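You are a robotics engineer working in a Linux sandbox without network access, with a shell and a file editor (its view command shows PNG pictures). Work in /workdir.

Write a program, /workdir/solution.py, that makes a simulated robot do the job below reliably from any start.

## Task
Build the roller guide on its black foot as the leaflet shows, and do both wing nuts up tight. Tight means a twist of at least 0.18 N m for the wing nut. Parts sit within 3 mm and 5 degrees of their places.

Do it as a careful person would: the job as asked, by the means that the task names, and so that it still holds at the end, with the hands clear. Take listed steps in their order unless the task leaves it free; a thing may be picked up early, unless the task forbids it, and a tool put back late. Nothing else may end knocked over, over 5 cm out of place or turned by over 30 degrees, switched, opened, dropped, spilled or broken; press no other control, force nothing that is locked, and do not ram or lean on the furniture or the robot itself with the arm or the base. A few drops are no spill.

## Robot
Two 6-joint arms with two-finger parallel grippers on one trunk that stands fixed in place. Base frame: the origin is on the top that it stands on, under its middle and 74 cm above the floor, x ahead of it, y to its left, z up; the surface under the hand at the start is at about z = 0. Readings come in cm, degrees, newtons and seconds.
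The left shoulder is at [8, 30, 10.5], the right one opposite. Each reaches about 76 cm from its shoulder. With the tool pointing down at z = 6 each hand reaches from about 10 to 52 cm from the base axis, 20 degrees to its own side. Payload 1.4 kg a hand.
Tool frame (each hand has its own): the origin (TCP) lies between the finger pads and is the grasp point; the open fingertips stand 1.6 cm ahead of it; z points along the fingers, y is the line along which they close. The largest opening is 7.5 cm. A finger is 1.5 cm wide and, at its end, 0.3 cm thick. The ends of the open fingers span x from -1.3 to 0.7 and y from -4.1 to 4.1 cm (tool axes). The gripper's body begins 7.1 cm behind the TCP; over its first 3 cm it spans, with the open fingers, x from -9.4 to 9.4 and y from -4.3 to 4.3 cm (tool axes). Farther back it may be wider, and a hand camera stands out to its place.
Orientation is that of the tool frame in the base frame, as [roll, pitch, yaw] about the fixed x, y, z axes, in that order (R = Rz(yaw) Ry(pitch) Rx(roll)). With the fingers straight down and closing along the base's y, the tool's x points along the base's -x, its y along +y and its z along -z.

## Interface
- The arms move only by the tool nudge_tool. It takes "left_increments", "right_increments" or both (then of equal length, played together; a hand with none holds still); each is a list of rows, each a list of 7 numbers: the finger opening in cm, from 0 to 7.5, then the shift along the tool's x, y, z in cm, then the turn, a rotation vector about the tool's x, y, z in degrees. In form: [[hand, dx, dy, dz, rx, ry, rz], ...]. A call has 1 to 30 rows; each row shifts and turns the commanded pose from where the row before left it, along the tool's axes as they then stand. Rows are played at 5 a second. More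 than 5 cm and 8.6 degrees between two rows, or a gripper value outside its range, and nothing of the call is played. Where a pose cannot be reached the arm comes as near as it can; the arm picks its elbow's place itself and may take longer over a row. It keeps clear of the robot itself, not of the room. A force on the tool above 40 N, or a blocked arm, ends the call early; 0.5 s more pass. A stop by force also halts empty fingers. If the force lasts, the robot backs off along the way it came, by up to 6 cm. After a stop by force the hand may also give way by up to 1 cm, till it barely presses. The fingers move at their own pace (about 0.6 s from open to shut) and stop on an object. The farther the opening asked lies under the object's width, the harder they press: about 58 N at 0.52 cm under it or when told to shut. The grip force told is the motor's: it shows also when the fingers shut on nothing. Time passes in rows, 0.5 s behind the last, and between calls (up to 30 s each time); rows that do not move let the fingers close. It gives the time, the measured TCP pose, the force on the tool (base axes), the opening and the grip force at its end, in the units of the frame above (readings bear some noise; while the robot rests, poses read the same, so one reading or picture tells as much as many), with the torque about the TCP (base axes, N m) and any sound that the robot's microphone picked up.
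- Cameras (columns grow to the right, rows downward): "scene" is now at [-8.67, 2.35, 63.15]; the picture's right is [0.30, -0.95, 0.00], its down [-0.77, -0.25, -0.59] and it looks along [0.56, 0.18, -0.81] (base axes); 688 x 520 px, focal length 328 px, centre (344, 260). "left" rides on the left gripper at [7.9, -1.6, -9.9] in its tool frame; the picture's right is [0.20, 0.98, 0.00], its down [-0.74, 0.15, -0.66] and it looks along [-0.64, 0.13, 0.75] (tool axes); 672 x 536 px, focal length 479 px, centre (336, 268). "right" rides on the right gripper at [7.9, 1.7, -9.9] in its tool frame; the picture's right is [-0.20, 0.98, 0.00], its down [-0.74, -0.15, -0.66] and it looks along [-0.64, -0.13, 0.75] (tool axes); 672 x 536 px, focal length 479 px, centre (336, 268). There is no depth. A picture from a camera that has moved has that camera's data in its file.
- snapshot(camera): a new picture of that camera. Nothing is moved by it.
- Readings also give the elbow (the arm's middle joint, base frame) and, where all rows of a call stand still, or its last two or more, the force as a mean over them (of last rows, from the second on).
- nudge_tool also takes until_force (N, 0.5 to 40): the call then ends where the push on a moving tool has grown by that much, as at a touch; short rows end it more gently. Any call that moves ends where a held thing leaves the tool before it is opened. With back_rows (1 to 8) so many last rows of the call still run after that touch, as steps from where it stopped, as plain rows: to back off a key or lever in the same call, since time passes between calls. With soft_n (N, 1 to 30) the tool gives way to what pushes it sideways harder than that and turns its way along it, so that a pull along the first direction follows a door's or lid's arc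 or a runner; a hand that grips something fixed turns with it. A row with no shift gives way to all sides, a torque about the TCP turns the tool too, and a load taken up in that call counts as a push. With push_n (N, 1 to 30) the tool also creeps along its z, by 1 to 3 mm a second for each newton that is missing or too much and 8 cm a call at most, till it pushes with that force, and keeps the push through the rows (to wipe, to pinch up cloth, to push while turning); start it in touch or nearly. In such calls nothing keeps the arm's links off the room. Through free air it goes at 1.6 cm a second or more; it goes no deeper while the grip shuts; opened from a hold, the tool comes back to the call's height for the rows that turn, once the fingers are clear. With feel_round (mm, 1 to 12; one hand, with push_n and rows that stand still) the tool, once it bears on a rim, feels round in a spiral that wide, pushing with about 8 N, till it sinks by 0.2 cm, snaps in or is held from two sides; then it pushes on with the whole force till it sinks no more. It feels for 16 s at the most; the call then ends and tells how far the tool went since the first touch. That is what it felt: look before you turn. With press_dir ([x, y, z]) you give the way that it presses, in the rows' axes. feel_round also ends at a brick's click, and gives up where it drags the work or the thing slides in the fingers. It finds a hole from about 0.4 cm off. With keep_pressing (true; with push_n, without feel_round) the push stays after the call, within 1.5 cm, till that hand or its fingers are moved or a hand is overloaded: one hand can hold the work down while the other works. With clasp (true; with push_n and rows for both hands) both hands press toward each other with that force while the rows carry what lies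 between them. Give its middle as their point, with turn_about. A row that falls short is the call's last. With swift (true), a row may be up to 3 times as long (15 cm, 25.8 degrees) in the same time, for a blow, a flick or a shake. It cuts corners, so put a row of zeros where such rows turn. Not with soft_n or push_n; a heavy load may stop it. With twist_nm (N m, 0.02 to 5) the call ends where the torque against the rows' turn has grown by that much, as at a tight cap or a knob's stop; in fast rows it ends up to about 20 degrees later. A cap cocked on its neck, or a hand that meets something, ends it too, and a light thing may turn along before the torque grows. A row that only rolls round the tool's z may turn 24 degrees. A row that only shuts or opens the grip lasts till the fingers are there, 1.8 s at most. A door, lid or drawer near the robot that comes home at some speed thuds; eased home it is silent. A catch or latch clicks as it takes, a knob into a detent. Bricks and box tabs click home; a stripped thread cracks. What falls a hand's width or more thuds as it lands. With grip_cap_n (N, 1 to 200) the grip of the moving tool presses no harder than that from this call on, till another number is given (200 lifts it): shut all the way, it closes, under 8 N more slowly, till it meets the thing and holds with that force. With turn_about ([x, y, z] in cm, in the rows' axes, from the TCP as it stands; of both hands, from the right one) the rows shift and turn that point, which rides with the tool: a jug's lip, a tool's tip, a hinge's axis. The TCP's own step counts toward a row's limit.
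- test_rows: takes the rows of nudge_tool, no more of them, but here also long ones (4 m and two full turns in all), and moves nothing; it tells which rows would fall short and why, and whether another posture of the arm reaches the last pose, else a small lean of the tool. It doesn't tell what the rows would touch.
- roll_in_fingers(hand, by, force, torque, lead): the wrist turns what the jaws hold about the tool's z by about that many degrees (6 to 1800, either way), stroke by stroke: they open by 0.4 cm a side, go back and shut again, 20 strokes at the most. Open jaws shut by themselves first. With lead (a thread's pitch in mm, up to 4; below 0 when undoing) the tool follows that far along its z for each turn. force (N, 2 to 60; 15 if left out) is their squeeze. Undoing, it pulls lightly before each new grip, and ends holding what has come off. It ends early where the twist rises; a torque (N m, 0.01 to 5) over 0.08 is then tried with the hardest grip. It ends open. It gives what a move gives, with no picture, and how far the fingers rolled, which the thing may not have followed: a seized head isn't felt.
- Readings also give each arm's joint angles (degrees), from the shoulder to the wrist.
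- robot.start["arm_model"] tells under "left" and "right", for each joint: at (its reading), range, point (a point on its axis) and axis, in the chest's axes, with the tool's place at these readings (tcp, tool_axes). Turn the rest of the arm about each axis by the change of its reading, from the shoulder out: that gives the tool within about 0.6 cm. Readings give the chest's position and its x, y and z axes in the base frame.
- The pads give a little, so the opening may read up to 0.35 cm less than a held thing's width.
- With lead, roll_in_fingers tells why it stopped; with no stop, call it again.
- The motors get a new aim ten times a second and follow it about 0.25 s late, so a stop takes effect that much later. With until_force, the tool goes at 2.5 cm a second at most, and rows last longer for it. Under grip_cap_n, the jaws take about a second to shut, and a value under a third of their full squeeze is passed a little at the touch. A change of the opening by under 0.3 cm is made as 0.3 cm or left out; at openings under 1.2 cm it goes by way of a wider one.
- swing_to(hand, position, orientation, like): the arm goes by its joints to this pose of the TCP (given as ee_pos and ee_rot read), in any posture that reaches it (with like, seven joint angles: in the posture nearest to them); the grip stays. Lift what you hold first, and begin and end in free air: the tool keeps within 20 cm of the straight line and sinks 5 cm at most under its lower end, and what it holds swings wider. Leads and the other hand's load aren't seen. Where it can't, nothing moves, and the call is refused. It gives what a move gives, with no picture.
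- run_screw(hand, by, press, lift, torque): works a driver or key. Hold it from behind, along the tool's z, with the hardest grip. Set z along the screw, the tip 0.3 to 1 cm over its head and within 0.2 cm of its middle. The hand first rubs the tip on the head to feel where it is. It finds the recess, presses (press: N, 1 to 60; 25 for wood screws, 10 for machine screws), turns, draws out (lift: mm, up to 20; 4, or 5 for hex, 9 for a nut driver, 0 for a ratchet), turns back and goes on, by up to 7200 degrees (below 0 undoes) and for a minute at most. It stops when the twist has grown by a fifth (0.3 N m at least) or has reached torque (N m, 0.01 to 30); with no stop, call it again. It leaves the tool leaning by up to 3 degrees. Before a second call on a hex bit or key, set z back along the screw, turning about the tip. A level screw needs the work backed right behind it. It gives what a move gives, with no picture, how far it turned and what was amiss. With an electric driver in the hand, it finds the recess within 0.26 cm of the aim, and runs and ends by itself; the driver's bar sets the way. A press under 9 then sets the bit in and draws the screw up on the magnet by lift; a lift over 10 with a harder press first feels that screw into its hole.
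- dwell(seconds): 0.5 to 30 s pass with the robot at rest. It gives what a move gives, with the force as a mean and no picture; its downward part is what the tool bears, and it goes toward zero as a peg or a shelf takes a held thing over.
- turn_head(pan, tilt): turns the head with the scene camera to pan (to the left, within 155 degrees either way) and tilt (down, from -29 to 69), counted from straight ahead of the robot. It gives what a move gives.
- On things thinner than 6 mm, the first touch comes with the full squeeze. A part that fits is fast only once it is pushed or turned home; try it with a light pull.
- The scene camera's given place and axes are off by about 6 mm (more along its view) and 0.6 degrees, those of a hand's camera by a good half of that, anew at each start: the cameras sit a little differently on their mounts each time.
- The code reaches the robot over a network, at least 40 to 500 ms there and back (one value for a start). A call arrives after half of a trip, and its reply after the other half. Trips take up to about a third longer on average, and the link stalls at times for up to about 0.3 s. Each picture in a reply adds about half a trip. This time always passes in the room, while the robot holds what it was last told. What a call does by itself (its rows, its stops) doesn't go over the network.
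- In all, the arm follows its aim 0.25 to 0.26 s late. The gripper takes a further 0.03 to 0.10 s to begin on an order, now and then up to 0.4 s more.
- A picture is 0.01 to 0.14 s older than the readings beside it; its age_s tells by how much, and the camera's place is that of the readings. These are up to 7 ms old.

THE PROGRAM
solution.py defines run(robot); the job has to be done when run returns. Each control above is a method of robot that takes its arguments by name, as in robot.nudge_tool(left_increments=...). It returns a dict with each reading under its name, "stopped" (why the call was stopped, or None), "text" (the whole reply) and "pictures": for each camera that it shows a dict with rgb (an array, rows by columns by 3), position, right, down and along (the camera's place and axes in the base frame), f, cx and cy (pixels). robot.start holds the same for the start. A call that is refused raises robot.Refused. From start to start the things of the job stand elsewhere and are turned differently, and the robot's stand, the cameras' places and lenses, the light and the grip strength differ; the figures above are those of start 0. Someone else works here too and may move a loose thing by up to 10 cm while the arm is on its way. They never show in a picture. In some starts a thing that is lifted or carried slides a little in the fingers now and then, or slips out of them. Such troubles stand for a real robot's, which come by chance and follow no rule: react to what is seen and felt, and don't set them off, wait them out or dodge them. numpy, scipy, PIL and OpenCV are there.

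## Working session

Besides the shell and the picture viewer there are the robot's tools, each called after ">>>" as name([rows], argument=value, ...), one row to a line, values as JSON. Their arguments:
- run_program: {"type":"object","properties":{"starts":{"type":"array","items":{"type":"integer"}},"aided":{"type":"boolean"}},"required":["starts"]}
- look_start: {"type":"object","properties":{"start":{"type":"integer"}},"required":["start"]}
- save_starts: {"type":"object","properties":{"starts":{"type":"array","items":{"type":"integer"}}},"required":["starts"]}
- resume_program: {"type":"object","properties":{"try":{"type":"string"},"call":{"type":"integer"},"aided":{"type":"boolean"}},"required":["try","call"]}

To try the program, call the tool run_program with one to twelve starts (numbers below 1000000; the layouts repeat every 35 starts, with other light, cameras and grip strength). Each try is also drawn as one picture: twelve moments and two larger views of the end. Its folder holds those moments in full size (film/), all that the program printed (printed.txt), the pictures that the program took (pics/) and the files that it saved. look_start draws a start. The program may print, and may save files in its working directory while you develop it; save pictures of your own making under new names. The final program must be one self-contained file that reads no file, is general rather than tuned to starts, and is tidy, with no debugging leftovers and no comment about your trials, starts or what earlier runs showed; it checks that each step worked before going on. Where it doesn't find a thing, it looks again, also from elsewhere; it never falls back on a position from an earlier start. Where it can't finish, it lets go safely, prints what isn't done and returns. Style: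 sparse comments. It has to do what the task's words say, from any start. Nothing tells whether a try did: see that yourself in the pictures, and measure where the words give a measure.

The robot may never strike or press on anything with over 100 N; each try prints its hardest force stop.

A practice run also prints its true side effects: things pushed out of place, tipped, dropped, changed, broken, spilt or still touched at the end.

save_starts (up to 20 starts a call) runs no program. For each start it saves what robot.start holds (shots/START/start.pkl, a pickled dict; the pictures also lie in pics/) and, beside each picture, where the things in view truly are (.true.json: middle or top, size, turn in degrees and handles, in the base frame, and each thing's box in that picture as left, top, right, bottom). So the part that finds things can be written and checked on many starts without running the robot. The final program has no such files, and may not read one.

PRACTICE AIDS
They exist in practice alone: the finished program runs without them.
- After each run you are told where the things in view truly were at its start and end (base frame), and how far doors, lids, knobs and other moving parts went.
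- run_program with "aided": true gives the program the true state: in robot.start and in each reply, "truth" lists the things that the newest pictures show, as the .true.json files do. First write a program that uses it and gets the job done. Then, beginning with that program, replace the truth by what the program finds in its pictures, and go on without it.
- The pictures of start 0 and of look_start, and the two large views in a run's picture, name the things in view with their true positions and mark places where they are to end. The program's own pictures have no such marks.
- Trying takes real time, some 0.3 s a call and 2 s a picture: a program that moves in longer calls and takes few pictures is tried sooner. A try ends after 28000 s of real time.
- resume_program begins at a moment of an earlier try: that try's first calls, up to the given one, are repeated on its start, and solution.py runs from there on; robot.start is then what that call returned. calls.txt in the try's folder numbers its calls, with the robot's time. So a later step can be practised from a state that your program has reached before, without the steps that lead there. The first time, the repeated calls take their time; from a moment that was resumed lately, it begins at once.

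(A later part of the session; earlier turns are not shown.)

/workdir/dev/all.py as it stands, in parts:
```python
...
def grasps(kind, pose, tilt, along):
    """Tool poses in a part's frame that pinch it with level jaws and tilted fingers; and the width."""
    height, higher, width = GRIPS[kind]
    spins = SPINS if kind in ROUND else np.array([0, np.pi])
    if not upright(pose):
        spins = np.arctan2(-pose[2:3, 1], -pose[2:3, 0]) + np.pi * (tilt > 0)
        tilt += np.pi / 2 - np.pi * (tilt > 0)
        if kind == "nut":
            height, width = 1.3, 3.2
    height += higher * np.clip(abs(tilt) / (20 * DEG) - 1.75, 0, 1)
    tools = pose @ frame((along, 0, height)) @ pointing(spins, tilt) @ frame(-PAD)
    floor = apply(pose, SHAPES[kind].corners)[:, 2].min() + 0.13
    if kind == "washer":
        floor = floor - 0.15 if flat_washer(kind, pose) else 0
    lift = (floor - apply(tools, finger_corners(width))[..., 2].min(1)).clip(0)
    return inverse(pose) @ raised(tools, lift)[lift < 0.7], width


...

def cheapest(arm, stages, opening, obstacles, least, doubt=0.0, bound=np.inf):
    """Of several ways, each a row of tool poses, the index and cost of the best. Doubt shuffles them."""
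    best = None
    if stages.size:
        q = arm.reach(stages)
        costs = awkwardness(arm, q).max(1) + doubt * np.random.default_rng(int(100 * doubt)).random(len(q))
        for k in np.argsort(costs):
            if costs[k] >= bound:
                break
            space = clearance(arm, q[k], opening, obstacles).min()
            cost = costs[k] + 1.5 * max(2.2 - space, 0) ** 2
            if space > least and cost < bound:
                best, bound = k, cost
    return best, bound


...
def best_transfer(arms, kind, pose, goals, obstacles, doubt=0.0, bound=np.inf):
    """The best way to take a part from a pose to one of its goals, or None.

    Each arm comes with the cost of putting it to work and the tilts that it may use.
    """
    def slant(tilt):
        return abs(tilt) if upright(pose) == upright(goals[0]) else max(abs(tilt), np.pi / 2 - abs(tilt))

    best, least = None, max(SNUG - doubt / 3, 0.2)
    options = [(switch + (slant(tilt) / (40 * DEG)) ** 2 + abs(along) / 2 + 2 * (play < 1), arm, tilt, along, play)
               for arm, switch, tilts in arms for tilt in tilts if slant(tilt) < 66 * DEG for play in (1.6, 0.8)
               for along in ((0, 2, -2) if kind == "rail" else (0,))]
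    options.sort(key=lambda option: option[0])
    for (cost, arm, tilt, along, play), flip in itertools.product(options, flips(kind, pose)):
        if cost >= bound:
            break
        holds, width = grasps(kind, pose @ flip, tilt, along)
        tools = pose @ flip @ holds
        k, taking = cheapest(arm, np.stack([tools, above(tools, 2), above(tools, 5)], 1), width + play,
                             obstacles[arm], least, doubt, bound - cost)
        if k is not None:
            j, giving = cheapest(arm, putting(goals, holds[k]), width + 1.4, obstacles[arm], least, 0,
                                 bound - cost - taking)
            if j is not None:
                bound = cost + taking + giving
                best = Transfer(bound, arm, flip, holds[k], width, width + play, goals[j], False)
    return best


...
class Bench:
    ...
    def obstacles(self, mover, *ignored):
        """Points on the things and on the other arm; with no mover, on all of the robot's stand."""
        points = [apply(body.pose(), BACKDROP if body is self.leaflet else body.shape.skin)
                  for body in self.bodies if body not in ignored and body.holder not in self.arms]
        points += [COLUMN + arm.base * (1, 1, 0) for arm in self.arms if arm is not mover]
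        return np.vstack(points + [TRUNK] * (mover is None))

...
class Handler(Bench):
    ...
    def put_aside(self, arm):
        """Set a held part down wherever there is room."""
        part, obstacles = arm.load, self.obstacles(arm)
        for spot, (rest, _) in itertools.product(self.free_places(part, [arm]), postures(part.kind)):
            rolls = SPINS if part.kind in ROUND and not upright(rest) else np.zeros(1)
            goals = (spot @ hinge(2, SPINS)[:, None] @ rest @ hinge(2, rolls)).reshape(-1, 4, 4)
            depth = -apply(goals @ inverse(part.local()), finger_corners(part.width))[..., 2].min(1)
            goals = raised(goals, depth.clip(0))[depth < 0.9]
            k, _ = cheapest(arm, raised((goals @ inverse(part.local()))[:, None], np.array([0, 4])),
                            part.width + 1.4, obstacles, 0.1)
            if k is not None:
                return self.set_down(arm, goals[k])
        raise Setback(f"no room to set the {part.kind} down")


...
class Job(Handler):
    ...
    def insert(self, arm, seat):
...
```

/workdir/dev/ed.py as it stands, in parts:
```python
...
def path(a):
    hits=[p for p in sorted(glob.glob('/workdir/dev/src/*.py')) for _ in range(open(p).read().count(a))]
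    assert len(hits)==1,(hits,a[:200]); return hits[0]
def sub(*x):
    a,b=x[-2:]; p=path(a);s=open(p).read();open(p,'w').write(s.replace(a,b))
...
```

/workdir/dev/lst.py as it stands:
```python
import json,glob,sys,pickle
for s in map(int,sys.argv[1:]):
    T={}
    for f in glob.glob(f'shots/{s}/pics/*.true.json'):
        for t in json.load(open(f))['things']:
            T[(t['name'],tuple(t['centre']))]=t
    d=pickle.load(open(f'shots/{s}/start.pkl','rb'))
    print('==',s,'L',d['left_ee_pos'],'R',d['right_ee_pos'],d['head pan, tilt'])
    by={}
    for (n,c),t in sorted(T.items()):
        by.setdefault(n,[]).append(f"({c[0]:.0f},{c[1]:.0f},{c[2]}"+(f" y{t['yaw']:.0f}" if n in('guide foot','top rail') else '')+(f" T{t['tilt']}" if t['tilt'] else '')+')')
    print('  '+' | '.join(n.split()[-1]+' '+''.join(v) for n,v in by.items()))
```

```bash
cd /workdir; sed -n 330,610p dev/src/k_job.py
```

```text
    def retrieve(self, arm):
        """Find a part that has slipped out. It may have fallen into its seat."""
        part, seat, place = arm.load, self.vacant()[0], arm.load.middle() * (1, 1, 0)
        if norm(place - self.seat_pose(seat, 0, 0)[:3, 3]) < 3:
            with contextlib.suppress(Lost):
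                return self.release(arm, seat, 0)
        arm.load = None
        self.forget(part)
        if not self.search(part.kind, [(place, 4)]):
            raise Lost(f"the {part.kind} has rolled away")

    def stand_clear(self):
        self.recover()
        for arm in self.arms:
            if arm.load and self.holds(arm):
                self.put_aside(arm)
            self.park(arm)

    def check_foot(self, view):
        self.foot.loosen(slack(0.02, 0, 0, 0.1))
        fit = self.track(view, self.foot, NUDGE, SHOVE)
        if fit.score < 0.45 and fit.length > 300:
            raise Lost("the foot is not where it was")

    def pins(self, seat):
        """The axle that a seat's part must go over, if any."""
        return [part for part in self.built if part.kind == "axle" and part.seat.x == seat.x and seat.kind != "rail"]

    def seat_pose(self, seat, spin, height):
        """The pose of a part on its way to its seat, in line with the axle if there is one."""
        x, y = next((apply(pin.local(), (seat.mouth - 0.6) * Z[None])[0, :2] for pin in self.pins(seat)), (seat.x, 0))
        return self.foot.pose() @ standing(x, y, height, spin)

    def spin_for(self, arm, seat):
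        """How the held part is best turned as it goes to its seat, or None."""
        part, foot = arm.load, self.foot.pose()
        grasp = inverse(part.local())
        if seat.kind == "nut":
            stroke = self.stroke(arm, foot, seat.x, [tool_pitch(grasp)], 0.15)
            return stroke and stroke.low + np.pi - tool_yaw(grasp) - heading(foot)
        goals = seat_poses(foot, seat)
        k, _ = cheapest(arm, putting(goals, grasp), part.width + 1.4, self.obstacles(arm), 0.1, self.doubt)
        return None if k is None else heading(inverse(foot) @ goals[k])

    def insert(self, arm, seat):
        part, spin = arm.load, self.spin_for(arm, seat)
        part.failures += 1
        if spin is None or part.failures > 4:
            self.put_aside(arm)
            raise Setback(f"the {part.kind} has to be taken anew")

        def holes():
            return apply(part.local(), spots)

        def place():
            return (inverse(self.seat_pose(seat, spin, 0)) @ part.pose())[:3, 3]

        def tool(height):
            return self.seat_pose(seat, spin, height) @ inverse(part.local())

        def check():
            view = self.look(arm)
            self.check_load(arm, view)
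            self.check_foot(view)
            for pin in self.pins(seat):
                self.track(view, pin)
            say('   miss', self.miss(part, seat))

        spots, side = np.outer(STUDS if seat.kind == "rail" else (0,), X), 0
        for pin in self.pins(seat):
            pin.loosen(slack(0.01, 0, 0.8))
        self.travel(arm, arm.reach(tool(max(seat.top + 1.8, OVER_PINS))))
        for offset in OFFSETS:
            check()
            if place()[2] > seat.top + 4:
                self.move(arm, arm.line(tool(seat.top + 3)), 1.5)
            arm.edge_to(arm.lowered(arm.reach(tool(seat.mouth)), holes(), seat.top + 1.3))
            check()
            if place()[2] < seat.top + 0.5:
                continue
            shift = np.r_[offset * (side, 1), 0] @ turn(-tool_yaw(arm.pose()) * Z)
            arm.aim_at(holes(), apply(self.seat_pose(seat, spin, seat.mouth), spots) + shift, 0.06)
            self.move(arm, arm.lowered(arm.q, holes(), max(seat.mouth - 0.85, seat.release)), 0.3)
            say('sunk', offset * (side, 1), self.miss(part, seat), arm.force)
            if seat.kind == "nut":
                return self.start_nut(arm, seat)
            if place()[2] < seat.mouth - 0.45:
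                self.move(arm, arm.line(frame(shift) @ tool(seat.release - 0.1)), 0.4)
                check()
                if place()[2] < seat.release + 0.4 and norm(place()[:2]) < 0.45:
                    break
            # A part that seems to stop too high is farther out than it seems.
            side = side or (-1 if place()[2] > seat.mouth - 0.08 else 1)
            self.move(arm, arm.line(tool(seat.top + 1.3)), 0.8)
        else:
            raise Setback(f"the {part.kind} did not go on")
        self.release(arm, seat, spin)

    def release(self, arm, seat, spin):
        part = arm.load
        self.leave(arm, seat, inverse(self.foot.pose()) @ self.seat_pose(seat, spin, seat.rest),
                   slack(0.06, 0.03, 1.2 if seat.kind == "axle" else 0.5, 0.5 * (seat.kind == "rail")))
        self.rise(arm, 4)
        self.confirm(arm, part)

    def leave(self, arm, seat, pose, sigmas):
        part = self.let_go(arm, pose, sigmas, self.foot)
        part.seat = seat
        self.built.append(part)

    def confirm(self, arm, part):
        """See that a part has come to rest at its seat; one that hangs higher up is loose again."""
        others = self.viewpoints(arm, part.middle(), 2)
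        while True:
            view = self.look(arm)
            self.check_foot(view)
            fit = self.track(view, part, slack(0.05, 1.3, 3))
            truly(self, part)
            if fit.score > 0.5 and abs(part.local()[2, 3] - part.seat.rest) < 0.3:
                return
            q = next(others, None)
            if q is None:
                self.built.remove(part)
                raise (Setback if fit.score > 0.5 else Lost)(f"the {part.kind} is not at its seat")
            self.travel(arm, q, OPEN)

    # ------------------------------------------------------------ wing nuts

    def workable(self, foot, least):
        return all(any(self.stroke(arm, foot, x, least=least) for arm in self.arms) for x in STUDS)

    def make_room(self):
        """Where a nut could not be turned, slide the foot by its rail to the nearest place where both can."""
        foot, rail = self.foot.pose(), next(part for part in self.built if part.kind == "rail")
        if self.workable(foot, 0.4):
            return
        around = self.obstacles(None, self.foot, *self.built)
        around = around[(around[:, 2] < 8) & (norm(around - foot[:3, 3]) < 32)]
        obstacles = {arm: self.obstacles(arm, self.foot, *self.built) for arm in self.arms}
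        moves = np.mgrid[-18:19:1.5, -18:19:1.5, 0:1, 0:1, 0:1, -45 * DEG:46 * DEG:15 * DEG].reshape(6, -1).T
        studs = apply(foot @ small(moves), np.outer(STUDS, X))
        reach = np.min([np.abs(norm((studs - arm.base)[..., :2]) - 29) for arm in self.arms], 0)
        moves = moves[np.all((reach < 11) & (norm(studs) > 17), 1)]
        for move in sorted(moves, key=lambda move: norm(move * (1, 1, 0, 0, 0, 10))):
            way = foot @ small(np.outer(np.linspace(0, 1, 9), move))
            gaps = (np.abs(apply(inverse(way), around)[..., :2]) - (9, 4)).max(2).min(1, initial=9)
            if gaps.min() > min(gaps[0] - 0.1, 1.5) and self.workable(way[-1], 0.7):
                transfer = best_transfer([(*choice, TILTS) for choice in self.choices()], "rail", rail.pose(),
                                         way[-1:] @ rail.local(), obstacles, self.doubt)
                if transfer:
                    return self.slide(rail, transfer, way)
        raise Lost("there is no room to turn the nuts")

    def slide(self, rail, transfer, way):
        arm = transfer.arm
        say('slide', way[0, :2, 3], way[-1, :2, 3], (heading(way[-1]) - heading(way[0])) / DEG, *show(transfer))
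        self.ready(arm, rail)
        self.hover(rail, transfer)
        self.check_foot(self.look(arm))
        self.clasp(rail, transfer)
        grasp = inverse(self.foot.pose()) @ arm.pose()
        try:
            self.move(arm, arm.line(*raised(way[1:], -0.3) @ grasp), 0.6)
        finally:
            foot = arm.pose() @ inverse(grasp)
            self.foot.reset(standing(*foot[:2, 3], 0, heading(foot)), slack(0.4, yaw=3))
        self.recover()
        self.confirm(arm, rail)

    def start_nut(self, arm, seat):
        """Give a nut that has been set on its stud its first half turn."""
        nut = arm.load
        spin = heading(inverse(self.foot.pose()) @ nut.pose())
        poses = self.foot.pose() @ standing(seat.x, 0, 6.25) @ hinge(2, spin - np.linspace(0, np.pi, 27)[1:])
        if not arm.play(arm.lead(arm.reach(poses @ inverse(nut.local())))):
            raise Setback(f"the {arm.name} arm was stopped: {arm.stopped}")
        say('started', self.miss(nut, seat), arm.force, arm.torque)
        self.leave(arm, seat, standing(seat.x, 0, 6.45, heading(inverse(self.foot.pose()) @ nut.pose())),
                   slack(0.03, 0.12, 1.0, 8))
        nut.turned, nut.tight = np.pi, False

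    def screw(self, nut):
        """Turn a nut down half a turn at a time, till it is tight. If it moved much, both are tried again."""
        x, turned = nut.seat.x, nut.turned
        strokes = [(cost, arm, self.stroke(arm, self.foot.pose(), x, least=0.2)) for arm, cost in self.choices()]
        strokes = [(cost - stroke.ease, arm, stroke) for cost, arm, stroke in strokes if stroke]
        if not strokes:
            self.make_room()
            raise Setback("the nut could not be turned where it was")
        _, arm, stroke = min(strokes, key=lambda entry: entry[0])
        self.ready(arm, nut)
        for _ in range(24):
            if self.half_turn(arm, nut, stroke):
                break
        else:
            raise Setback("the nut does not get tight")
        self.rise(arm, 2.5)
        nut.tight = nut.tested = True
        for other in self.nuts() if nut.turned - turned > 70 * DEG else ():
            other.tested = False

    def half_turn(self, arm, nut, stroke):
        """Take a nut by its wings and turn it as far as the wrist goes. True if it got tight."""
        def way(height, yaws):
            return turning(arm, self.foot.pose(), nut.seat.x, height, np.asarray(yaws), stroke.tilt)

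        def start():
            return min(stroke.low + 25 * DEG + (heading(nut.pose()) - stroke.low - 25 * DEG) % np.pi, stroke.high)

        def yaw():
            return stroke.low + np.pi / 2 + wrap(tool_yaw(arm.pose()) - stroke.low - np.pi / 2)

        height = max(nut.local()[2, 3], 6.0) + 0.15
        if norm(apply(arm.pose(), PAD[None])[0] - nut.middle()) > 1.5:
            self.travel(arm, way(height + 2.0, start()), NUT_OPENING)
            self.check_foot(self.look(arm))
        elif arm.grip != NUT_OPENING:
            arm.set_grip(NUT_OPENING)
        self.move(arm, way(height + 0.5, np.linspace(yaw(), start(), 20)), 3.0)
        view = self.look(arm)
        self.check_foot(view)
        self.track(view, nut, slack(0.02, 0.15, 1, 20))
        truly(self, nut)
        self.move(arm, way(height, [start()]), 0.4)
        arm.set_grip(0)
        say('stroke %.1f' % (nut.turned / np.pi), 'z', nut.local()[2, 3], 'from', (start() - stroke.low) / DEG, 'w', arm.opening,
            'pad', apply(inverse(self.foot.pose()) @ arm.pose(), PAD[None])[0] - (nut.seat.x, 0, 0))
        if arm.opening < 0.8:
            self.built.remove(nut)
            raise Lost("the nut is not on its stud")
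        before, foot, tight = yaw(), heading(self.foot.pose()), False
        if nut.turned > 8.5 * np.pi or nut.local()[2, 3] < 6.12:
            tight = self.tighten(arm, way(height, np.arange(before, stroke.low - DEG, -4 * DEG)))
        else:
            arm.play(arm.lead(way(height - 0.1, np.linspace(before, stroke.low, int((before - stroke.low) / (7 * DEG)) + 2)[1:])))
            say('   wound', arm.force, arm.torque)
        angle = before - yaw() - wrap(foot - heading(self.foot.pose()))
        nut.turned += angle
        nut.origin = nut.origin @ standing(0, 0, -0.05 * angle / np.pi * (not tight), -angle)
        nut.loosen(slack(0.005, 0.01, 0.1, 5))
        self.foot.loosen(slack(0.08, 0, 0, 0.8))
        arm.set_grip(NUT_OPENING)
        return tight

    def tighten(self, arm, path):
        """Turn by small steps, pressing the foot down so that it does not turn along. True at full twist."""
        aims, log, tight = path + arm.pushing(path, PAD, PRESS), [], False
        for rows in np.array_split(aims, (len(aims) + 3) // 4):
            if not arm.play(rows):
                raise Setback(f"the {arm.name} arm was stopped: {arm.stopped}")
            twist = arm.torque[2]
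            log.append('%.2f' % twist)
            if twist > 0.35:
                before = heading(self.foot.pose())
                self.track(self.look(arm), self.foot, NUDGE, SHOVE, wary=True)
                log.append('(%.1f)' % (wrap(before - heading(self.foot.pose())) / DEG))
                tight = twist > TWIST or wrap(before - heading(self.foot.pose())) > 3 * DEG
                if tight:
                    break
        say('   tight' if tight else '   gentle', *log, arm.force)
        arm.relax()
        return tight


def run(robot):
    job = Job(robot)
    for stage in (job.build, job.stand_clear):
        try:
            stage()
        except (Setback, robot.Refused) as setback:
            print("Gave up:", setback)
    left = [f"fit a {seat.kind}" for seat in job.vacant()] + ["make sure that a nut is tight" for nut in job.nuts() if not nut.tested]
    print("Not done: " + ", ".join(left) if left else "The guide is built and both nuts are tight.")
```

```bash
cd /workdir; cat dev/t52.py; cat dev/dry.py; cat dev/debug.py dev/harness.py dev/build.sh; cat dev/ed.py
```

```text
import sys; sys.path.insert(0,'/workdir/dev')
from dry import *
def job(s):
    st=start(s); r=Fake(st); j=Dry(r); j.T=layout(s); j.L=find_leaflet(Picture(st['pictures']['scene']))[1]; j.survey(); return j
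if __name__=='__main__':
  for s,xy in ((12,(9.8,19.8)),(32,(74.4,34.4))):
    j=job(s); part=min(j.loose(),key=lambda b:norm(b.middle()[:2]-xy)); rows=[]
    for arm in j.arms:
        ob=j.obstacles(arm,part)
        for tilt in TILTS:
            holds,w=grasps(part.kind,part.pose(),tilt,0); tools=part.pose()@holds
            if not len(tools): continue
            Q=arm.reach(np.stack([tools,above(tools,2),above(tools,5)],1))
            for q,T in zip(Q,tools):
                if arm.room(q).min()>-6*DEG and norm(gap(arm.true(q[0]),T)[:3])<.3:
                    rows.append((arm.name,round(tilt/DEG),round(tool_yaw(T)/DEG),(arm.room(q)/DEG).round(1),(q[0]/DEG).round(),self_gap(arm,q).round(1)+arm.shyness,clearance(arm,q,w+.8,ob).round(1)))
    rows.sort(key=lambda r:-min(r[-1].min(),r[3].min()/3))
    for r in rows[:7]: print(*r)
    print()
"""dry run: ideal perception, kinematic robot with friction play"""
import sys; sys.path.insert(0,'dev')
import lib
from t18 import *
import types, traceback
OUT=[]
def _say(*a): OUT.append(' '.join('%.2f'%x if isinstance(x,float) else str(x) for x in a))
lib.say=_say; lib.truly=lambda *a:None
class Fake:
    class Refused(Exception):pass
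    def __init__(s,st):
        s.start=st; s.k={h:Kinematics(st,h,Belief()) for h in('left','right')}
        s.C={h:k.read_pose(st) for h,k in s.k.items()}; s.q={h:k.joints(s.C[h]) for h,k in s.k.items()}
        s.w={'left':7.5,'right':7.5}; s.t=0; s.n=0; s.pics=0; s.target=0; s.twist=0
    def reply(s,short=False):
        s.n+=1; r={'stopped':None}
        if short: r['hand out of reach']=1
        for h,k in s.k.items():
            T=k.nominal(s.q[h]); r.update({h+'_ee_pos':T[:3,3],h+'_ee_rot':Rotation.from_matrix(T[:3,:3]).as_euler('xyz',degrees=True),h+'_width':s.w[h],h+'_contact_force':[0,0,0],h+'_wrist_torque':[0,0,s.twist],h+'_joint angles':[0]*7})
        return r
    def swing_to(s,hand,position,orientation,like):
        s.C[hand]=frame(position,Rotation.from_euler('xyz',orientation,degrees=True).as_matrix()); s.q[hand]=s.k[hand].joints(s.C[hand]); s.t+=1; return s.reply()
    def nudge_tool(s,**kw):
        short=False
        for h,k in s.k.items():
            for r in kw.get(h+'_increments',[]):
                assert norm(np.array(r[1:4]))<=5 and norm(np.array(r[4:]))<=8.6 and 0<=r[0]<=7.5,r
                s.C[h]=s.C[h]@small(np.array(r[1:])*np.repeat([1,DEG],3)); a=k.joints(s.C[h]); s.t+=.2
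                over=np.maximum(a-k.high,k.low-a)
                if over.max()>3*DEG or norm(gap(k.nominal(a),s.C[h])[:3])>1: short=True; _say('SHORT',(over/DEG).round(),norm(gap(k.nominal(a),s.C[h])[:3]))
                if self_gap(k,a)+k.shyness<0: short=True; _say('SHORT guard',self_gap(k,a)+k.shyness)
                s.q[h]=s.q[h].clip(a-FRICTION_LAG,a+FRICTION_LAG).clip(k.low,k.high); s.w[h]=r[0] or s.target
        s.t+=.8; return s.reply(short)
GOODFIT=types.SimpleNamespace(score=.9,share=1,length=300)
class Dry(Job):
    def survey(s):
        for a in s.arms: s.park(a)
        if s.foot: return
        s.leaflet=s.add('leaflet',s.L,slack(.1))
        for k,P in s.T:
            if k=='foot': s.enter(Sighting(3,k,P),.1)
            else: s.add(k,P,slack(.1),trust=3)
    def spot(s,*a): pass
    def look(s,arm): s.robot.pics+=1; s.robot.t+=.3
    def track(s,view,body,*d,wary=False): return GOODFIT
    def clasp(s,part,tr): s.robot.target=tr.width-.1; return Job.clasp(s,part,tr)
    def half_turn(s,arm,nut,stroke):
        s.robot.target=1.25; s.robot.twist=.6*(nut.turned>11.5*np.pi); return Job.half_turn(s,arm,nut,stroke)
def holders(s):
    out=[]
    for t in truth(s):
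        if t['name']=='thrust washer' and 'b' not in out: pass
    return out
if __name__=='__main__':
  for s in (map(int,sys.argv[1:]) if sys.argv[1:] else range(35)):
    OUT.clear(); st=start(s); r=Fake(st); t=time.time(); j=Dry(r); j.T=layout(s); j.L=find_leaflet(Picture(st['pictures']['scene']))[1]
    n={k:sum(x.kind==k for x in SEATS)-sum(x[0]==k for x in j.T) for k in GRIPS}
    res='done'; rng=np.random.default_rng(s)
    for k,v in n.items():
        for _ in range(v if k!='axle' else 0):
            while True:
                p=np.r_[rng.uniform(12,50),rng.uniform(-25,45),0]
                if min(norm(apply(P,SHAPES[q].skin)-p).min() for q,P in j.T)>3+SHAPES[k].radius and apply(inverse(j.L),p[None])[0,0]<-6 and min(norm(p-a.base) for a in j.arms)>18: break
            j.T.append((k,standing(*p,rng.uniform(0,3))))
    if n['axle']:
        j.T=[e for e in j.T if e[0]!='axle']+[('axle',standing(40+4.5*i,-30,.4)) for i in range(3)]
    import os
    for k in os.environ.get('LIE','').split():
        i=[i for i,e in enumerate(j.T) if e[0]==k][0]; del j.T[i]
        while True:
            p=np.r_[rng.uniform(8,60),rng.uniform(-25,50),0]
            if min(norm(apply(P,SHAPES[q].skin)-p).min() for q,P in j.T)>.5+SHAPES[k].radius and apply(inverse(j.L),p[None])[0,0]<-6 and min(norm(p-a.base) for a in j.arms)>16 and norm(p)>14: break
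        j.T.append((k,standing(*p,rng.uniform(0,6.3))@postures(k)[-1][0]))
    try: j.build(); j.stand_clear()
    except Setback as e: res='FAIL %s'%e
    except Exception: res=traceback.format_exc()[-700:]
    open('/tmp/dry%d.txt'%s,'w').write('\n'.join(OUT))
    ev=[o[:60] for o in OUT if o.startswith(('SETB','slide','route','SHORT'))]
    print(s,res,'%.0fs sim %.0f calls %d pics %d relays %d'%(time.time()-t,r.t,r.n,r.pics,sum(o.startswith('set down') for o in OUT)),*list(dict.fromkeys(ev))[:4],sep=' | ',flush=True)
def note(body, fit, before, drifted):
    d = gap(body.local(), before)
    say('   see', '%s %.2f/%d/%.1f' % (body.kind, fit.score, fit.length, fit.surprise), np.r_[d[:3] * 10, d[3:] / DEG].round(1), 'DRIFT %.2f' % np.ravel(drifted)[0] if drifted is not None else '')
def show(t):
    return ['none'] if not t else [t.arm.name, 'cost %.1f tilt %.0f' % (t.cost, np.arccos(np.clip(-t.grasp[2, 2], -1, 1)) / DEG), 'goal', t.goal[:3, 3]]
NAMES = {'guide foot': 'foot', 'steel axle': 'axle', 'thrust washer': 'washer', 'bronze bush': 'bush', 'guide roller': 'roller', 'spacer': 'spacer', 'top rail': 'rail', 'wing nut': 'nut'}
def truly(job, part):
    T = PROXY.truth or []
    f = [t for t in T if t['name'] == 'guide foot']
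    if f:
        F = standing(*f[0]['centre'][:2], 0, f[0]['yaw'] * DEG); F = nearest_twin(F, job.foot.pose())
        c = [(apply(inverse(F), np.array([t['centre']]))[0], t) for t in T if NAMES.get(t['name']) == part.kind]
        c = [(p, t) for p, t in c if norm(p[:2] - part.local()[:2, 3]) < 2.5]
        say('TRUE', part.kind, *['%s tilt %s yaw %s' % (p.round(2), t['tilt'], t['yaw']) for p, t in c], 'foot', f[0]['centre'][:2], f[0]['yaw'])
def _miss(job, b, seat):
    P = inverse(job.seat_pose(seat, 0, 0)) @ b.pose(); return np.r_[P[:3, 3] * 10, P[:2, 2] / DEG].round(1)
Job.miss = _miss


# ======== development harness
import pickle as _pickle, sys as _sys, types as _types, traceback as _tb, time as _time, os as _os
np.set_printoptions(precision=3, suppress=True, linewidth=200)
_mod = _types.ModuleType('job'); _sys.modules['job'] = _mod
for _k, _v in list(globals().items()):
    if isinstance(_v, type) and _v.__module__ == __name__:
        _v.__module__ = 'job'; setattr(_mod, _k, _v)
LOG = []
class Proxy:
    def __init__(s, robot):
        s.robot, s.start, s.Refused, s.n, s.truth, s.time = robot, robot.start, robot.Refused, 0, robot.start.get('truth'), robot.start.get('time', 0)
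        s.rec('start', {}, robot.start)
    def rec(s, name, kw, r):
        d = {k: v for k, v in r.items() if k != 'pictures'}
        d['pictures'] = {c: {a: b for a, b in p.items() if a != 'rgb'} for c, p in r.get('pictures', {}).items()}
        d['call'], d['kw'], d['n'] = name, kw, s.n
        LOG.append(d)
        if r.get('truth'): s.truth = r['truth']
        s.time = r.get('time', s.time); s.text = r.get('text')
        if r.get('stopped'): say('STOP', r['stopped'][:90])
    def __getattr__(s, name):
        def call(**kw):
            s.n += 1
            try: r = getattr(s.robot, name)(**kw)
            except s.Refused as e:
                LOG.append(dict(call=name, kw=kw, n=s.n, refused=str(e), pictures={})); say('REFUSED', name, e); raise
            s.rec(name, kw, r)
            return r
        return call
PROXY = None
def say(*a):
    a = ['%3d %4.0f' % (PROXY.n, PROXY.time) if PROXY else ''] + [('%.2f' % x if isinstance(x, float) else x) for x in a]
    with open('say.txt', 'a') as f: print(*a, file=f)
    if a[1] in ('cpu',): print(*a)
class _P(_pickle.Pickler):
    def persistent_id(s, o): return 'robot' if isinstance(o, Proxy) else None
class _U(_pickle.Unpickler):
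    def persistent_load(s, k): return PROXY
def keep(job):
    with open('state%03d.pkl' % PROXY.n, 'wb') as f: _P(f).dump(job)
def restore(path):
    with open(path, 'rb') as f: j = _U(f).load()
    for b, s in zip(j.built, SEATS): b.seat = getattr(b, 'seat', None) or s
    for b in j.bodies: b.tight = getattr(b, 'tight', False); b.seat = getattr(b, 'seat', None); b.tested = getattr(b, 'tested', False)
    for a in j.arms: a.shyness = getattr(a, 'shyness', .5); a.note(PROXY.last); a.aim = None
    return j
def resumed(robot):
    import glob
    robot.last = robot.start
    if 'left_ee_pos' not in robot.start: robot.last = robot.dwell(seconds=0.5)
    return restore(RESUME)
if 'RESUME' in globals(): _Job, Job = Job, resumed
_main = run
def run(robot):
    global PROXY
    PROXY = Proxy(robot); t = _time.process_time()
    try: _main(PROXY)
    except Exception: _tb.print_exc(file=_sys.stdout)
    finally:
        _pickle.dump(LOG, open('log.pkl', 'wb')); say('cpu', _time.process_time() - t)
#!/bin/bash
# build.sh [extra.py ...]: development build with the harness
cd /workdir; cat dev/src/*.py dev/debug.py "$@" dev/harness.py > solution.py; python -m py_compile solution.py
import glob
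def path(a):
    hits=[p for p in sorted(glob.glob('/workdir/dev/src/*.py')) for _ in range(open(p).read().count(a))]
    assert len(hits)==1,(hits,a[:200]); return hits[0]
def sub(*x):
    a,b=x[-2:]; p=path(a);s=open(p).read();open(p,'w').write(s.replace(a,b))
def cut(*x):
    """replace from marker a up to (not including) marker b"""
    a,b,new=x[-3:]; p=path(a);s=open(p).read();i=s.index(a);j=s.index(b,i+1) if b else len(s);open(p,'w').write(s[:i]+new+s[j:])
```

```bash
cd /workdir; export OMP_NUM_THREADS=1; python dev/t52.py; ls shots/32/pics; cat dev/t18.py | head -60
```

```text
left -40 -45 [15.1 10.2  3. ] [-55.  21. 112.  87.   7.  -8.] [0.9 1.1 2.6] [0.4 0.6 2. ]
left -35 -45 [17.9 12.9  5.6] [-56.  16. 115.  84.   6.  -9.] [0.9 1.  2.4] [0.4 0.5 1.9]
left -30 -45 [20.2 15.1  7.6] [-56.  11. 117.  82.   6. -10.] [0.8 1.  2.3] [0.3 0.5 1.8]
left -30 -30 [21.2 16.   8.4] [-48.   9. 119.  81.   9. -16.] [0.8 1.  2.3] [0.3 0.5 1.8]
left -25 -45 [22.3 17.1  9.6] [-57.   5. 120.  79.   5. -11.] [0.8 0.9 2.2] [0.3 0.4 1.7]
left -25 -30 [23.1 17.8 10.2] [-49.   3. 122.  79.   8. -17.] [0.8 0.9 2.2] [0.3 0.4 1.7]
right -30 -30 [15.2 15.5 16.1] [ 71.  46.  61.  67. -29. 103.] [0.8 1.  2.3] [0.3 0.5 1.6]

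left 52 0 [15.4 14.6 11.8] [ 4. 66. 25. 37.  4.  3.] [24.4 24.2 23.9] [-0.2  0.4  3.1]
left 52 15 [12.1 11.1  7.5] [  1.  67.  22.  39. -11.  -8.] [24.2 24.  23.5] [-0.2  0.8  3.8]
left 55 0 [23.4 23.1 21.4] [ 4. 62. 33. 29.  4.  3.] [25.  24.9 24.7] [-0.7  0.2  2.5]
left 55 15 [20.9 20.5 18.5] [  1.  63.  31.  31. -11.  -8.] [24.9 24.8 24.5] [-0.7  0.3  3.2]
left 58 30 [14.4 13.7 10.6] [ -2.  67.  24.  35. -26. -19.] [24.6 24.4 24. ] [-0.9  0.3  2.7]
left 55 -15 [15.4 14.7 11.8] [ 8. 66. 25. 36. 18. 13.] [24.5 24.4 24. ] [-1.1  0.1  2.8]
left 58 -15 [23.1 22.9 21.2] [ 8. 63. 33. 28. 19. 13.] [25.2 25.1 24.8] [-1.2 -0.5  2.2]

000_left.json
000_left.png
000_left.true.json
000_right.json
000_right.png
000_right.true.json
000_scene.json
000_scene.png
000_scene.true.json
from t4 import *
import time
NAMES={'guide foot':'foot','steel axle':'axle','thrust washer':'washer','bronze bush':'bush','guide roller':'roller','spacer':'spacer','top rail':'rail','wing nut':'nut'}
def layout(s):
    T=[]
    for t in truth(s):
        if t['name'] not in NAMES:continue
        k=NAMES[t['name']];P=standing(*t['centre'][:2],t['foot_top_z'][0],t['yaw']*DEG)
        if t['tilt']>30:P=standing(*t['centre'][:2],0,(t['yaw']-90)*DEG)@postures(k)[-1][0]
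        T.append((k,P))
    ax=[P for k,P in T if k=='axle']
    if len(ax)==3:T.append(('stand',standing(*np.mean(ax,0)[:2,3],0,heading(ax[0]))))
    w=[P[:3,3] for k,P in T if k=='washer']
    if len(w)==3:
        c=np.mean(w,0);d=w[0]-w[1];F=standing(*c[:2],0,np.arctan2(d[1],d[0]))
        ax=[P[:3,3] for k,P in T if k=='axle'] or [np.array([70,30,0])]
        T.append(('board',min((F@hinge(2,a)@frame((0,3,0)) for a in(0,np.pi)),key=lambda B:norm(B[:3,3]-ax[0])*(-1 if s!=21 else 1)*0+(-norm(B[:3,3]-(6,30,0))))))
    return T
if __name__=='__main__':
  for s in (map(int,sys.argv[1:]) if sys.argv[1:] else range(35)):
    st=start(s);B=Belief();arms=[Kinematics(st,h,B) for h in('left','right')];T=layout(s);L=find_leaflet(Picture(st['pictures']['scene']))[1]
    if not any(k=='foot' for k,P in T):print(s,'nofoot');continue
    foot=[P for k,P in T if k=='foot'][0];out=[];t=time.time()
    fixed=np.vstack([TRUNK,apply(L,BACKDROP)]+[np.vstack([x.skin(1.5) for x in ARM_BASE])+a.base*(1,1,0) for a in arms])
    for seat in SEATS:
        c=sorted([e for e in T if e[0]==seat.kind and len(e)==2],key=lambda e:norm(e[1][:3,3]-arms[0].base))
        if not c:T.append((seat.kind,foot@standing(seat.x,0,seat.rest),1));continue
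        e=c[0];T=[x for x in T if x is not e];ob=np.vstack([fixed]+[apply(x[1],SHAPES[x[0]].skin) for x in T])
        if seat.kind=='nut':
            r=[stroke_range(a,foot,seat.x,ob) for a in arms];out.append('stroke'+''.join(a.name[0] for a,x in zip(arms,r) if x)+('!' if not any(r) else ''))
        tr=best_transfer([(arms[0],0),(arms[1],1)],seat.kind,e[1],seat_poses(foot,seat),ob,[0.] if seat.kind=='nut' else TILTS)
        if tr is None:out.append(seat.kind+'?(%d,%d)'%tuple(e[1][:2,3]))
        elif tr.cost>2.5:out.append('%s:%s%.0f/%d'%(seat.kind,tr.arm.name[0],tr.cost,round(np.arccos(-tr.grasp[2,2])/DEG)))
        T.append((seat.kind,foot@standing(seat.x,0,seat.rest),1))
    print(s,'%.0fs'%(time.time()-t),*out,flush=True)
```

View /workdir/shots/32/pics/000_scene.png

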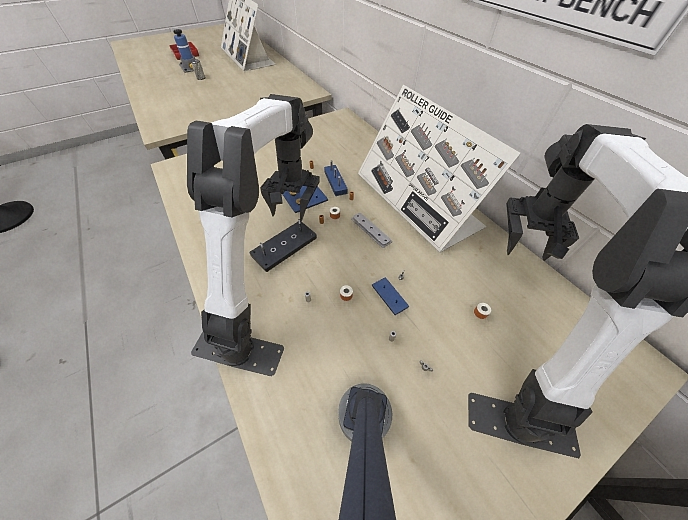

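```bash
cd /workdir; python dev/lst.py 32 12; grep -E "SETBACK|plan|survey" runs/022_start32/say.txt | tail -30
```

```text
== 32 L [39.96, 29.55, 10.45] R [39.42, -29.53, 12.76] [13.6, 53.6]
  bush (49,23,1.4)(61,16,1.4)(74,34,1.4) | board (60,33,1.0) | foot (37,31,3.4 y-33) | roller (25,10,1.3)(28,-23,1.3)(52,20,1.3) | spacer (17,-3,1.6)(22,19,1.6) | washer (54,32,1.9)(58,35,1.9)(61,39,1.9) | rail (49,8,0.6 y-129) | nut (12,-11,0.9)(34,-3,0.9)
== 12 L [39.84, 29.55, 12.89] R [39.88, -29.46, 12.63] [0.7, 58.7]
  bush (10,20,1.4)(22,18,1.4)(53,-1,1.4) | foot (30,4,3.4 y78) | roller (15,-9,1.3)(25,-19,1.3)(41,16,1.3) | spacer (27,-25,1.6)(28,-36,1.6) | axle (51,26,3.1)(52,30,3.1)(53,35,3.1) | washer (35,38,1.9)(35,33,1.9)(35,28,1.9) | rail (50,-22,0.6 y-83)
 90  202 survey lea(65,-5)3.0 foo(35,31)3.0 axl(35,31)3.0 axl(38,29)3.0 sta(69,24)0.9 axl(65,21)0.0 axl(73,26)0.0 boa(60,33)0.9 tra(28,-1)0.9 spa(26,-3)0.0 spa(30,0)0.0 rai(49,7)0.9 rol(53,19)0.9 bus(61,16)0.9 rol(29,-23)0.9 rol(26,9)0.9 bus(49,23)0.9 spa(17,-3)0.9 spa(23,18)0.8 nut(13,-11)0.8 nut(34,-3)0.8 was(55,32)0.4 was(62,38)0.3 bus(75,35)0.3 was(58,35)0.2 axl(69,24)0.1
 90  202 plan axle [68.653 23.581  3.1  ] left cost 3.5 tilt 45 goal [31.935 32.552  0.456]
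 93  221 replan left cost 2.2 tilt 40 goal [32.388 32.634  0.456]
114  257 plan washer [54.608 31.609  1.85 ] left cost 1.8 tilt 10 goal [38.418 28.717  4.394]
116  262 SETBACK the board is not where it was seen
127  286 survey lea(65,-5)3.0 foo(35,31)3.0 axl(35,31)3.0 axl(38,29)3.0 axl(32,33)3.0 sta(69,24)0.6 boa(60,33)0.7 tra(28,-1)0.9 spa(27,-3)0.0 spa(30,1)0.0 rai(49,7)0.9 spa(17,-3)0.9 rol(26,9)0.9 rol(29,-23)0.9 nut(13,-11)0.8 spa(22,18)0.8 nut(34,-3)0.8 rol(53,20)0.7 bus(49,23)0.7 bus(61,16)0.7 bus(74,34)0.4 was(62,39)0.4 was(55,32)0.3 was(58,35)0.3
127  286 plan washer [54.512 31.941  1.85 ] left cost 2.6 tilt 10 goal [38.418 28.717  4.394]
129  303 replan left cost 1.8 tilt 10 goal [38.614 28.783  4.393]
150  339 plan washer [57.655 35.465  1.867] left cost 2.2 tilt 20 goal [35.691 30.695  4.398]
152  344 replan left cost 2.0 tilt 20 goal [35.695 30.678  4.398]
173  378 plan washer [60.7   38.908  1.896] left cost 2.5 tilt 25 goal [32.631 32.71   4.4  ]
175  383 replan left cost 2.7 tilt 30 goal [32.631 32.699  4.4  ]
177  388 replan left cost 2.4 tilt 25 goal [32.672 32.713  4.401]
179  392 replan left cost 2.4 tilt 25 goal [32.673 32.693  4.4  ]
198  423 plan bush [48.865 22.837  1.4  ] left cost 0.7 tilt 0 goal [38.729 28.663  3.995]
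200  428 replan left cost 0.7 tilt 0 goal [39.149 28.665  3.999]
223  467 plan bush [61.382 16.383  1.4  ] left cost 2.1 tilt 35 goal [36.097 30.614  3.999]
225  472 replan left cost 1.5 tilt 30 goal [36.147 30.596  3.999]
235  492 SETBACK the left arm was stopped: stopped in row 13 (left hand): the arm was blocked; the commanded pose is now the measured one
269  555 plan bush [74.393 34.341  1.401] none
270  555 SETBACK no bush where one was expected
270  555 SETBACK no bush was seen
277  579 survey lea(66,-5)3.0 foo(36,31)3.0 axl(36,31)3.0 axl(39,29)3.0 axl(33,33)3.0 bus(39,29)3.0 bus(36,31)3.0 was(33,33)3.0 was(39,29)3.0 was(36,31)3.0 boa(60,33)0.9 sta(68,23)0.9 tra(28,-1)0.9 spa(27,-3)0.0 spa(30,1)0.0 rai(49,7)0.9 rol(53,19)0.9 rol(29,-23)0.9 spa(17,-3)0.9 rol(26,9)0.9 spa(22,18)0.8 nut(13,-11)0.8 nut(34,-3)0.8 bus(75,34)0.3
277  579 plan bush [75.457 34.166  0.7  ] none
278  579 SETBACK no bush where one was expected
278  579 SETBACK no bush was seen
286  606 survey lea(66,-5)3.0 foo(36,31)3.0 axl(36,31)3.0 axl(39,29)3.0 axl(33,33)3.0 bus(39,29)3.0 bus(36,31)3.0 was(33,33)3.0 was(39,29)3.0 was(36,31)3.0 sta(68,24)0.7 boa(60,33)0.7 tra(28,-1)0.9 spa(27,-3)0.0 spa(30,1)0.0 rai(49,7)0.9 rol(26,10)0.9 spa(17,-3)0.9 rol(29,-23)0.9 nut(13,-11)0.8 spa(22,18)0.8 nut(34,-3)0.8 rol(53,20)0.7 bus(74,34)0.4
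286  606 plan bush [74.311 33.969  1.4  ] none
287  606 SETBACK no bush where one was expected
287  606 SETBACK no bush was seen
```

```bash
cd /workdir; export OMP_NUM_THREADS=1; cp -r dev/src dev/src_v6; cat > /tmp/e1.py <<'EOF'
import sys; sys.path.insert(0,'/tmp')
from ed import *
sub("def cheapest(arm, stages, opening, obstacles, least, doubt=0.0, bound=np.inf):","def cheapest(arm, stages, opening, obstacles, doubt=0.0, bound=np.inf):")
sub("""            cost = costs[k] + 1.5 * max(2.2 - space, 0) ** 2
            if space > least and cost < bound:""","""            cost = costs[k] + 1.5 * max(2.2 - space, 0) ** 2 + 10 * max(SNUG - space, 0)
            if space > -0.3 and cost < bound:""")
sub("    best, least = None, max(SNUG - doubt / 3, 0.2)\n","    best = None\n")
sub("obstacles[arm], least, doubt, bound - cost)","obstacles[arm], doubt, bound - cost)")
sub("""obstacles[arm], least, 0,
                                 bound - cost - taking)""","""obstacles[arm], 0, bound - cost - taking)""")
sub("part.width + 1.4, obstacles, 0.1)","part.width + 1.4, obstacles)")
sub("self.obstacles(arm), 0.1, self.doubt)","self.obstacles(arm), self.doubt)")
sub("np.clip(abs(tilt) / (20 * DEG) - 1.75, 0, 1)","np.clip(abs(tilt) / (15 * DEG) - 2.3, 0, 1.1)")
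EOF
python /tmp/e1.py; grep -n "least" dev/src/*.py; (python dev/dry.py 12 14 21 22 23 24 > /tmp/d1.txt 2>&1 &) ; python dev/dry.py 32 25 27 29 30 31 34; sleep 20; cat /tmp/d1.txt
```

```text
dev/src/g_space.py:80:    """For each posture, the least gap between the arm and the table, itself or the obstacles' points."""
dev/src/h_spot.py:152:    def spot(self, kinds, seeds, mask, areas, least, decks=()):
dev/src/h_spot.py:168:                if best.merit < least or not (covered & blob & self.shown).any():
dev/src/i_plan.py:111:def plan_stroke(arm, foot, x, obstacles, tilts, least):
dev/src/i_plan.py:112:    """The tilt with which a hand can give the nut on a stud half a turn, and its least and greatest yaw."""
dev/src/i_plan.py:125:        if windows[k] > (best.ease + 0.1 if best else least):
dev/src/i_plan.py:126:            spare = np.argmin(np.r_[ease[k:], 0] > min(least, 0.3)) - 1
dev/src/k_job.py:67:    def stroke(self, arm, foot, x, tilts=STROKE_TILTS, least=0.4):
dev/src/k_job.py:68:        return plan_stroke(arm, foot, x, self.obstacles(arm, self.foot, *self.built), tilts, least)
dev/src/k_job.py:99:            strokes = {arm: self.stroke(arm, foot, seat.x, least=0.3) for arm in self.arms}
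dev/src/k_job.py:458:    def workable(self, foot, least):
dev/src/k_job.py:459:        return all(any(self.stroke(arm, foot, x, least=least) for arm in self.arms) for x in STUDS)
dev/src/k_job.py:514:        strokes = [(cost, arm, self.stroke(arm, self.foot.pose(), x, least=0.2)) for arm, cost in self.choices()]
32 | done | 43s sim 1224 calls 474 pics 169 relays 0
25 | done | 28s sim 1137 calls 457 pics 166 relays 1
27 | done | 33s sim 1246 calls 478 pics 169 relays 0
29 | done | 28s sim 1209 calls 464 pics 169 relays 0
30 | done | 24s sim 1268 calls 492 pics 177 relays 2
31 | done | 28s sim 1212 calls 469 pics 173 relays 1
34 | done | 29s sim 1189 calls 462 pics 169 relays 0
12 | done | 103s sim 1211 calls 470 pics 169 relays 0
14 | done | 24s sim 1243 calls 478 pics 173 relays 1
```

```bash
cd /workdir; sleep 100; cat /tmp/d1.txt; grep -E "plan" /tmp/dry32.txt | head -40;  grep -E "plan" /tmp/dry12.txt | grep -A3 -i bush | head -20
```

```text
12 | done | 103s sim 1211 calls 470 pics 169 relays 0
14 | done | 24s sim 1243 calls 478 pics 173 relays 1
21 | done | 132s sim 1277 calls 485 pics 176 relays 1 | slide [18.9 22.6] [20.766 12.159] 0.00 left cost 0.3 tilt 5 
22 | done | 32s sim 1225 calls 474 pics 173 relays 1
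23 | done | 24s sim 1254 calls 485 pics 173 relays 1
plan axle [ 40.  -30.    3.1] left cost 3.7 tilt 57 goal [39.919 28.739  0.45 ]
replan left cost 2.2 tilt 57 goal [39.919 28.739  0.45 ]
plan axle [ 44.5 -30.    3.1] right cost 5.6 tilt 57 goal [36.9  30.7   0.45]
replan right cost 4.1 tilt 57 goal [36.9  30.7   0.45]
plan axle [ 49.  -30.    3.1] right cost 6.1 tilt 60 goal [33.881 32.661  0.45 ]
replan right cost 6.1 tilt 60 goal [33.881 32.661  0.45 ]
plan washer [54.3  31.9   1.85] left cost 3.2 tilt 15 goal [39.919 28.739  4.4  ]
replan left cost 2.4 tilt 15 goal [39.919 28.739  4.4  ]
plan washer [57.8  35.4   1.85] left cost 2.6 tilt 20 goal [36.9 30.7  4.4]
replan left cost 2.6 tilt 20 goal [36.9 30.7  4.4]
plan washer [61.4  38.9   1.85] left cost 3.3 tilt 30 goal [33.881 32.661  4.4  ]
replan left cost 3.3 tilt 30 goal [33.881 32.661  4.4  ]
plan bush [48.7 23.   1.4] left cost 0.7 tilt 10 goal [39.919 28.739  4.   ]
replan left cost 0.7 tilt 10 goal [39.919 28.739  4.   ]
plan bush [61.3 16.5  1.4] left cost 1.0 tilt 30 goal [36.9 30.7  4. ]
replan left cost 1.0 tilt 30 goal [36.9 30.7  4. ]
plan bush [74.4 34.4  1.4] left cost 20.0 tilt 52 goal [33.881 32.661  4.   ]
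replan left cost 20.0 tilt 52 goal [33.881 32.661  4.   ]
plan roller [25.4  9.7  1.3] left cost 0.1 tilt 0 goal [39.919 28.739  3.4  ]
replan left cost 0.1 tilt 0 goal [39.919 28.739  3.4  ]
plan roller [52.3 19.8  1.3] left cost 0.2 tilt 10 goal [36.9 30.7  3.4]
replan left cost 0.2 tilt 10 goal [36.9 30.7  3.4]
plan roller [ 28.5 -23.2   1.3] left cost 0.8 tilt 30 goal [33.881 32.661  3.4  ]
replan left cost 0.8 tilt 30 goal [33.881 32.661  3.4  ]
plan spacer [21.9 18.6  1.6] left cost 0.4 tilt 5 goal [42.184 27.269  5.   ]
replan left cost 0.4 tilt 5 goal [42.184 27.269  5.   ]
plan spacer [16.9 -3.1  1.6] left cost 0.4 tilt 0 goal [31.616 34.131  5.   ]
replan left cost 0.4 tilt 0 goal [31.616 34.131  5.   ]
plan rail [49.1  7.7  0.6] left cost 3.2 tilt 5 goal [36.9 30.7  4.8]
replan left cost 3.2 tilt 5 goal [36.9 30.7  4.8]
plan nut [ 12.3  -11.     0.85] left cost 5.2 tilt 0 goal [42.184 27.269  6.1  ]
replan left cost 5.2 tilt 0 goal [42.184 27.269  6.1  ]
plan nut [34.3  -3.2   0.85] left cost 3.8 tilt 0 goal [31.616 34.131  6.1  ]
replan left cost 3.8 tilt 0 goal [31.616 34.131  6.1  ]
plan bush [ 9.8 19.8  1.4] left cost 13.4 tilt 20 goal [28.952  0.779  4.   ]
replan left cost 13.4 tilt 20 goal [28.952  0.779  4.   ]
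plan bush [21.5 18.   1.4] left cost 0.5 tilt 0 goal [29.7  4.3  4. ]
replan left cost 0.5 tilt 0 goal [29.7  4.3  4. ]
plan bush [52.8 -1.   1.4] left cost 1.6 tilt 30 goal [30.448  7.821  4.   ]
replan left cost 1.6 tilt 30 goal [30.448  7.821  4.   ]
plan roller [40.9 15.9  1.3] left cost 0.2 tilt 0 goal [28.952  0.779  3.4  ]
replan left cost 0.2 tilt 0 goal [28.952  0.779  3.4  ]
```

```bash
cd /workdir; cat /tmp/d1.txt | tail -1; grep -H cpu runs/022_*/say.txt; free -m
```

```text
23 | done | 24s sim 1254 calls 485 pics 173 relays 1
runs/022_start0/say.txt:269  507 cpu 43.71
runs/022_start10/say.txt:572 1010 cpu 77.49
runs/022_start15/say.txt:278  412 cpu 38.07
runs/022_start17/say.txt:653 1150 cpu 70.38
runs/022_start2/say.txt:810 1369 cpu 83.79
runs/022_start21/say.txt:235  449 cpu 109.39
runs/022_start28/say.txt:797 1590 cpu 89.91
runs/022_start3/say.txt:443  727 cpu 69.64
runs/022_start32/say.txt:287  606 cpu 110.02
runs/022_start33/say.txt:234  391 cpu 62.47
runs/022_start4/say.txt:417  644 cpu 83.28
runs/022_start9/say.txt:719 1331 cpu 75.02
               total        used        free      shared  buff/cache   available
Mem:            3984         438        3425          13         349        3546
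Swap:              0           0           0
```

```bash
cd /workdir; export OMP_NUM_THREADS=1; cat dev/t22.py; cat dev/replay.py | head -80
```

```text
from lib import *
class Fake:
    Refused=KeyError
    def __init__(s,run):
        s.L,s.P=loadrun(run);s.start=s.L[0];s.k=0
    def turn_head(s,**k):pass
    def snapshot(s,camera):
        d=s.P[s.k];s.k+=1;return {'pictures':{camera:dict(d,rgb=rgb(d['file']))}}
if __name__=='__main__':
  ims=[]
  for run in sys.argv[1:]:
    R=Fake(run);J=Job(R)
    for a in J.arms:a.note(R.P[0]['rd'])
    import time;t=time.time();J.survey();print(time.time()-t)
    p=pic(R.P[1]);im=cv2.resize(p.rgb.astype(np.uint8),None,fx=2,fy=2,interpolation=cv2.INTER_CUBIC)
    for b in J.bodies:
        for c in clouds(b.kind,b.pose()):cv2.polylines(im,[cv2.convexHull((2*p.project(apply(inverse(p.pose),c))+.5).round().astype(np.int32))],True,(255,0,0),1)
    ims.append(im[100:900,100:1250])
  mont(ims,'v/a.png',2,.8)
"""Replays a run's logged replies through the code that made it."""
import glob,sys,pickle,os
src=os.environ.get('SRC','/workdir/dev/src')
from lib import *
exec(compile(''.join(open(f).read() for f in sorted(glob.glob(src+'/*.py'))),src+'/all','exec'))
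exec(open('/workdir/dev/debug.py').read())
for _k, _v in list(globals().items()):
    if isinstance(_v, type): setattr(sys.modules['job'], _k, _v)
class End(Exception):pass
class Replay:
    class Refused(Exception):pass
    def __init__(s,run,stop=10**9):
        s.L,P=loadrun(run); s.start=s.L[0]; s.n=0; s.files={p['n']:p['file'] for p in P}; s.truth=s.start.get('truth'); s.stop=stop; s.time=0
    def __getattr__(s,name):
        if name.startswith('__'): raise AttributeError
        def call(**kw):
            if s.n+1>=min(len(s.L),s.stop+1): raise End
            s.n+=1; d=s.L[s.n]
            if d['call']!=name: print('DIVERGED',s.n,name,d['call']); raise End
            if 'refused' in d: raise s.Refused(d['refused'])
            if d.get('truth'): s.truth=d['truth']
            return dict(d,pictures={c:dict(p,rgb=rgb(s.files[s.n])) for c,p in d['pictures'].items()})
        return call
class P_(pickle.Pickler):
    def persistent_id(s,o): return 'robot' if isinstance(o,Replay) else None
def dumps(o):
    import io; b=io.BytesIO(); P_(b).dump(o); return b.getvalue()
def loads(b):
    import io,lib; return lib._U(io.BytesIO(b)).load()
```

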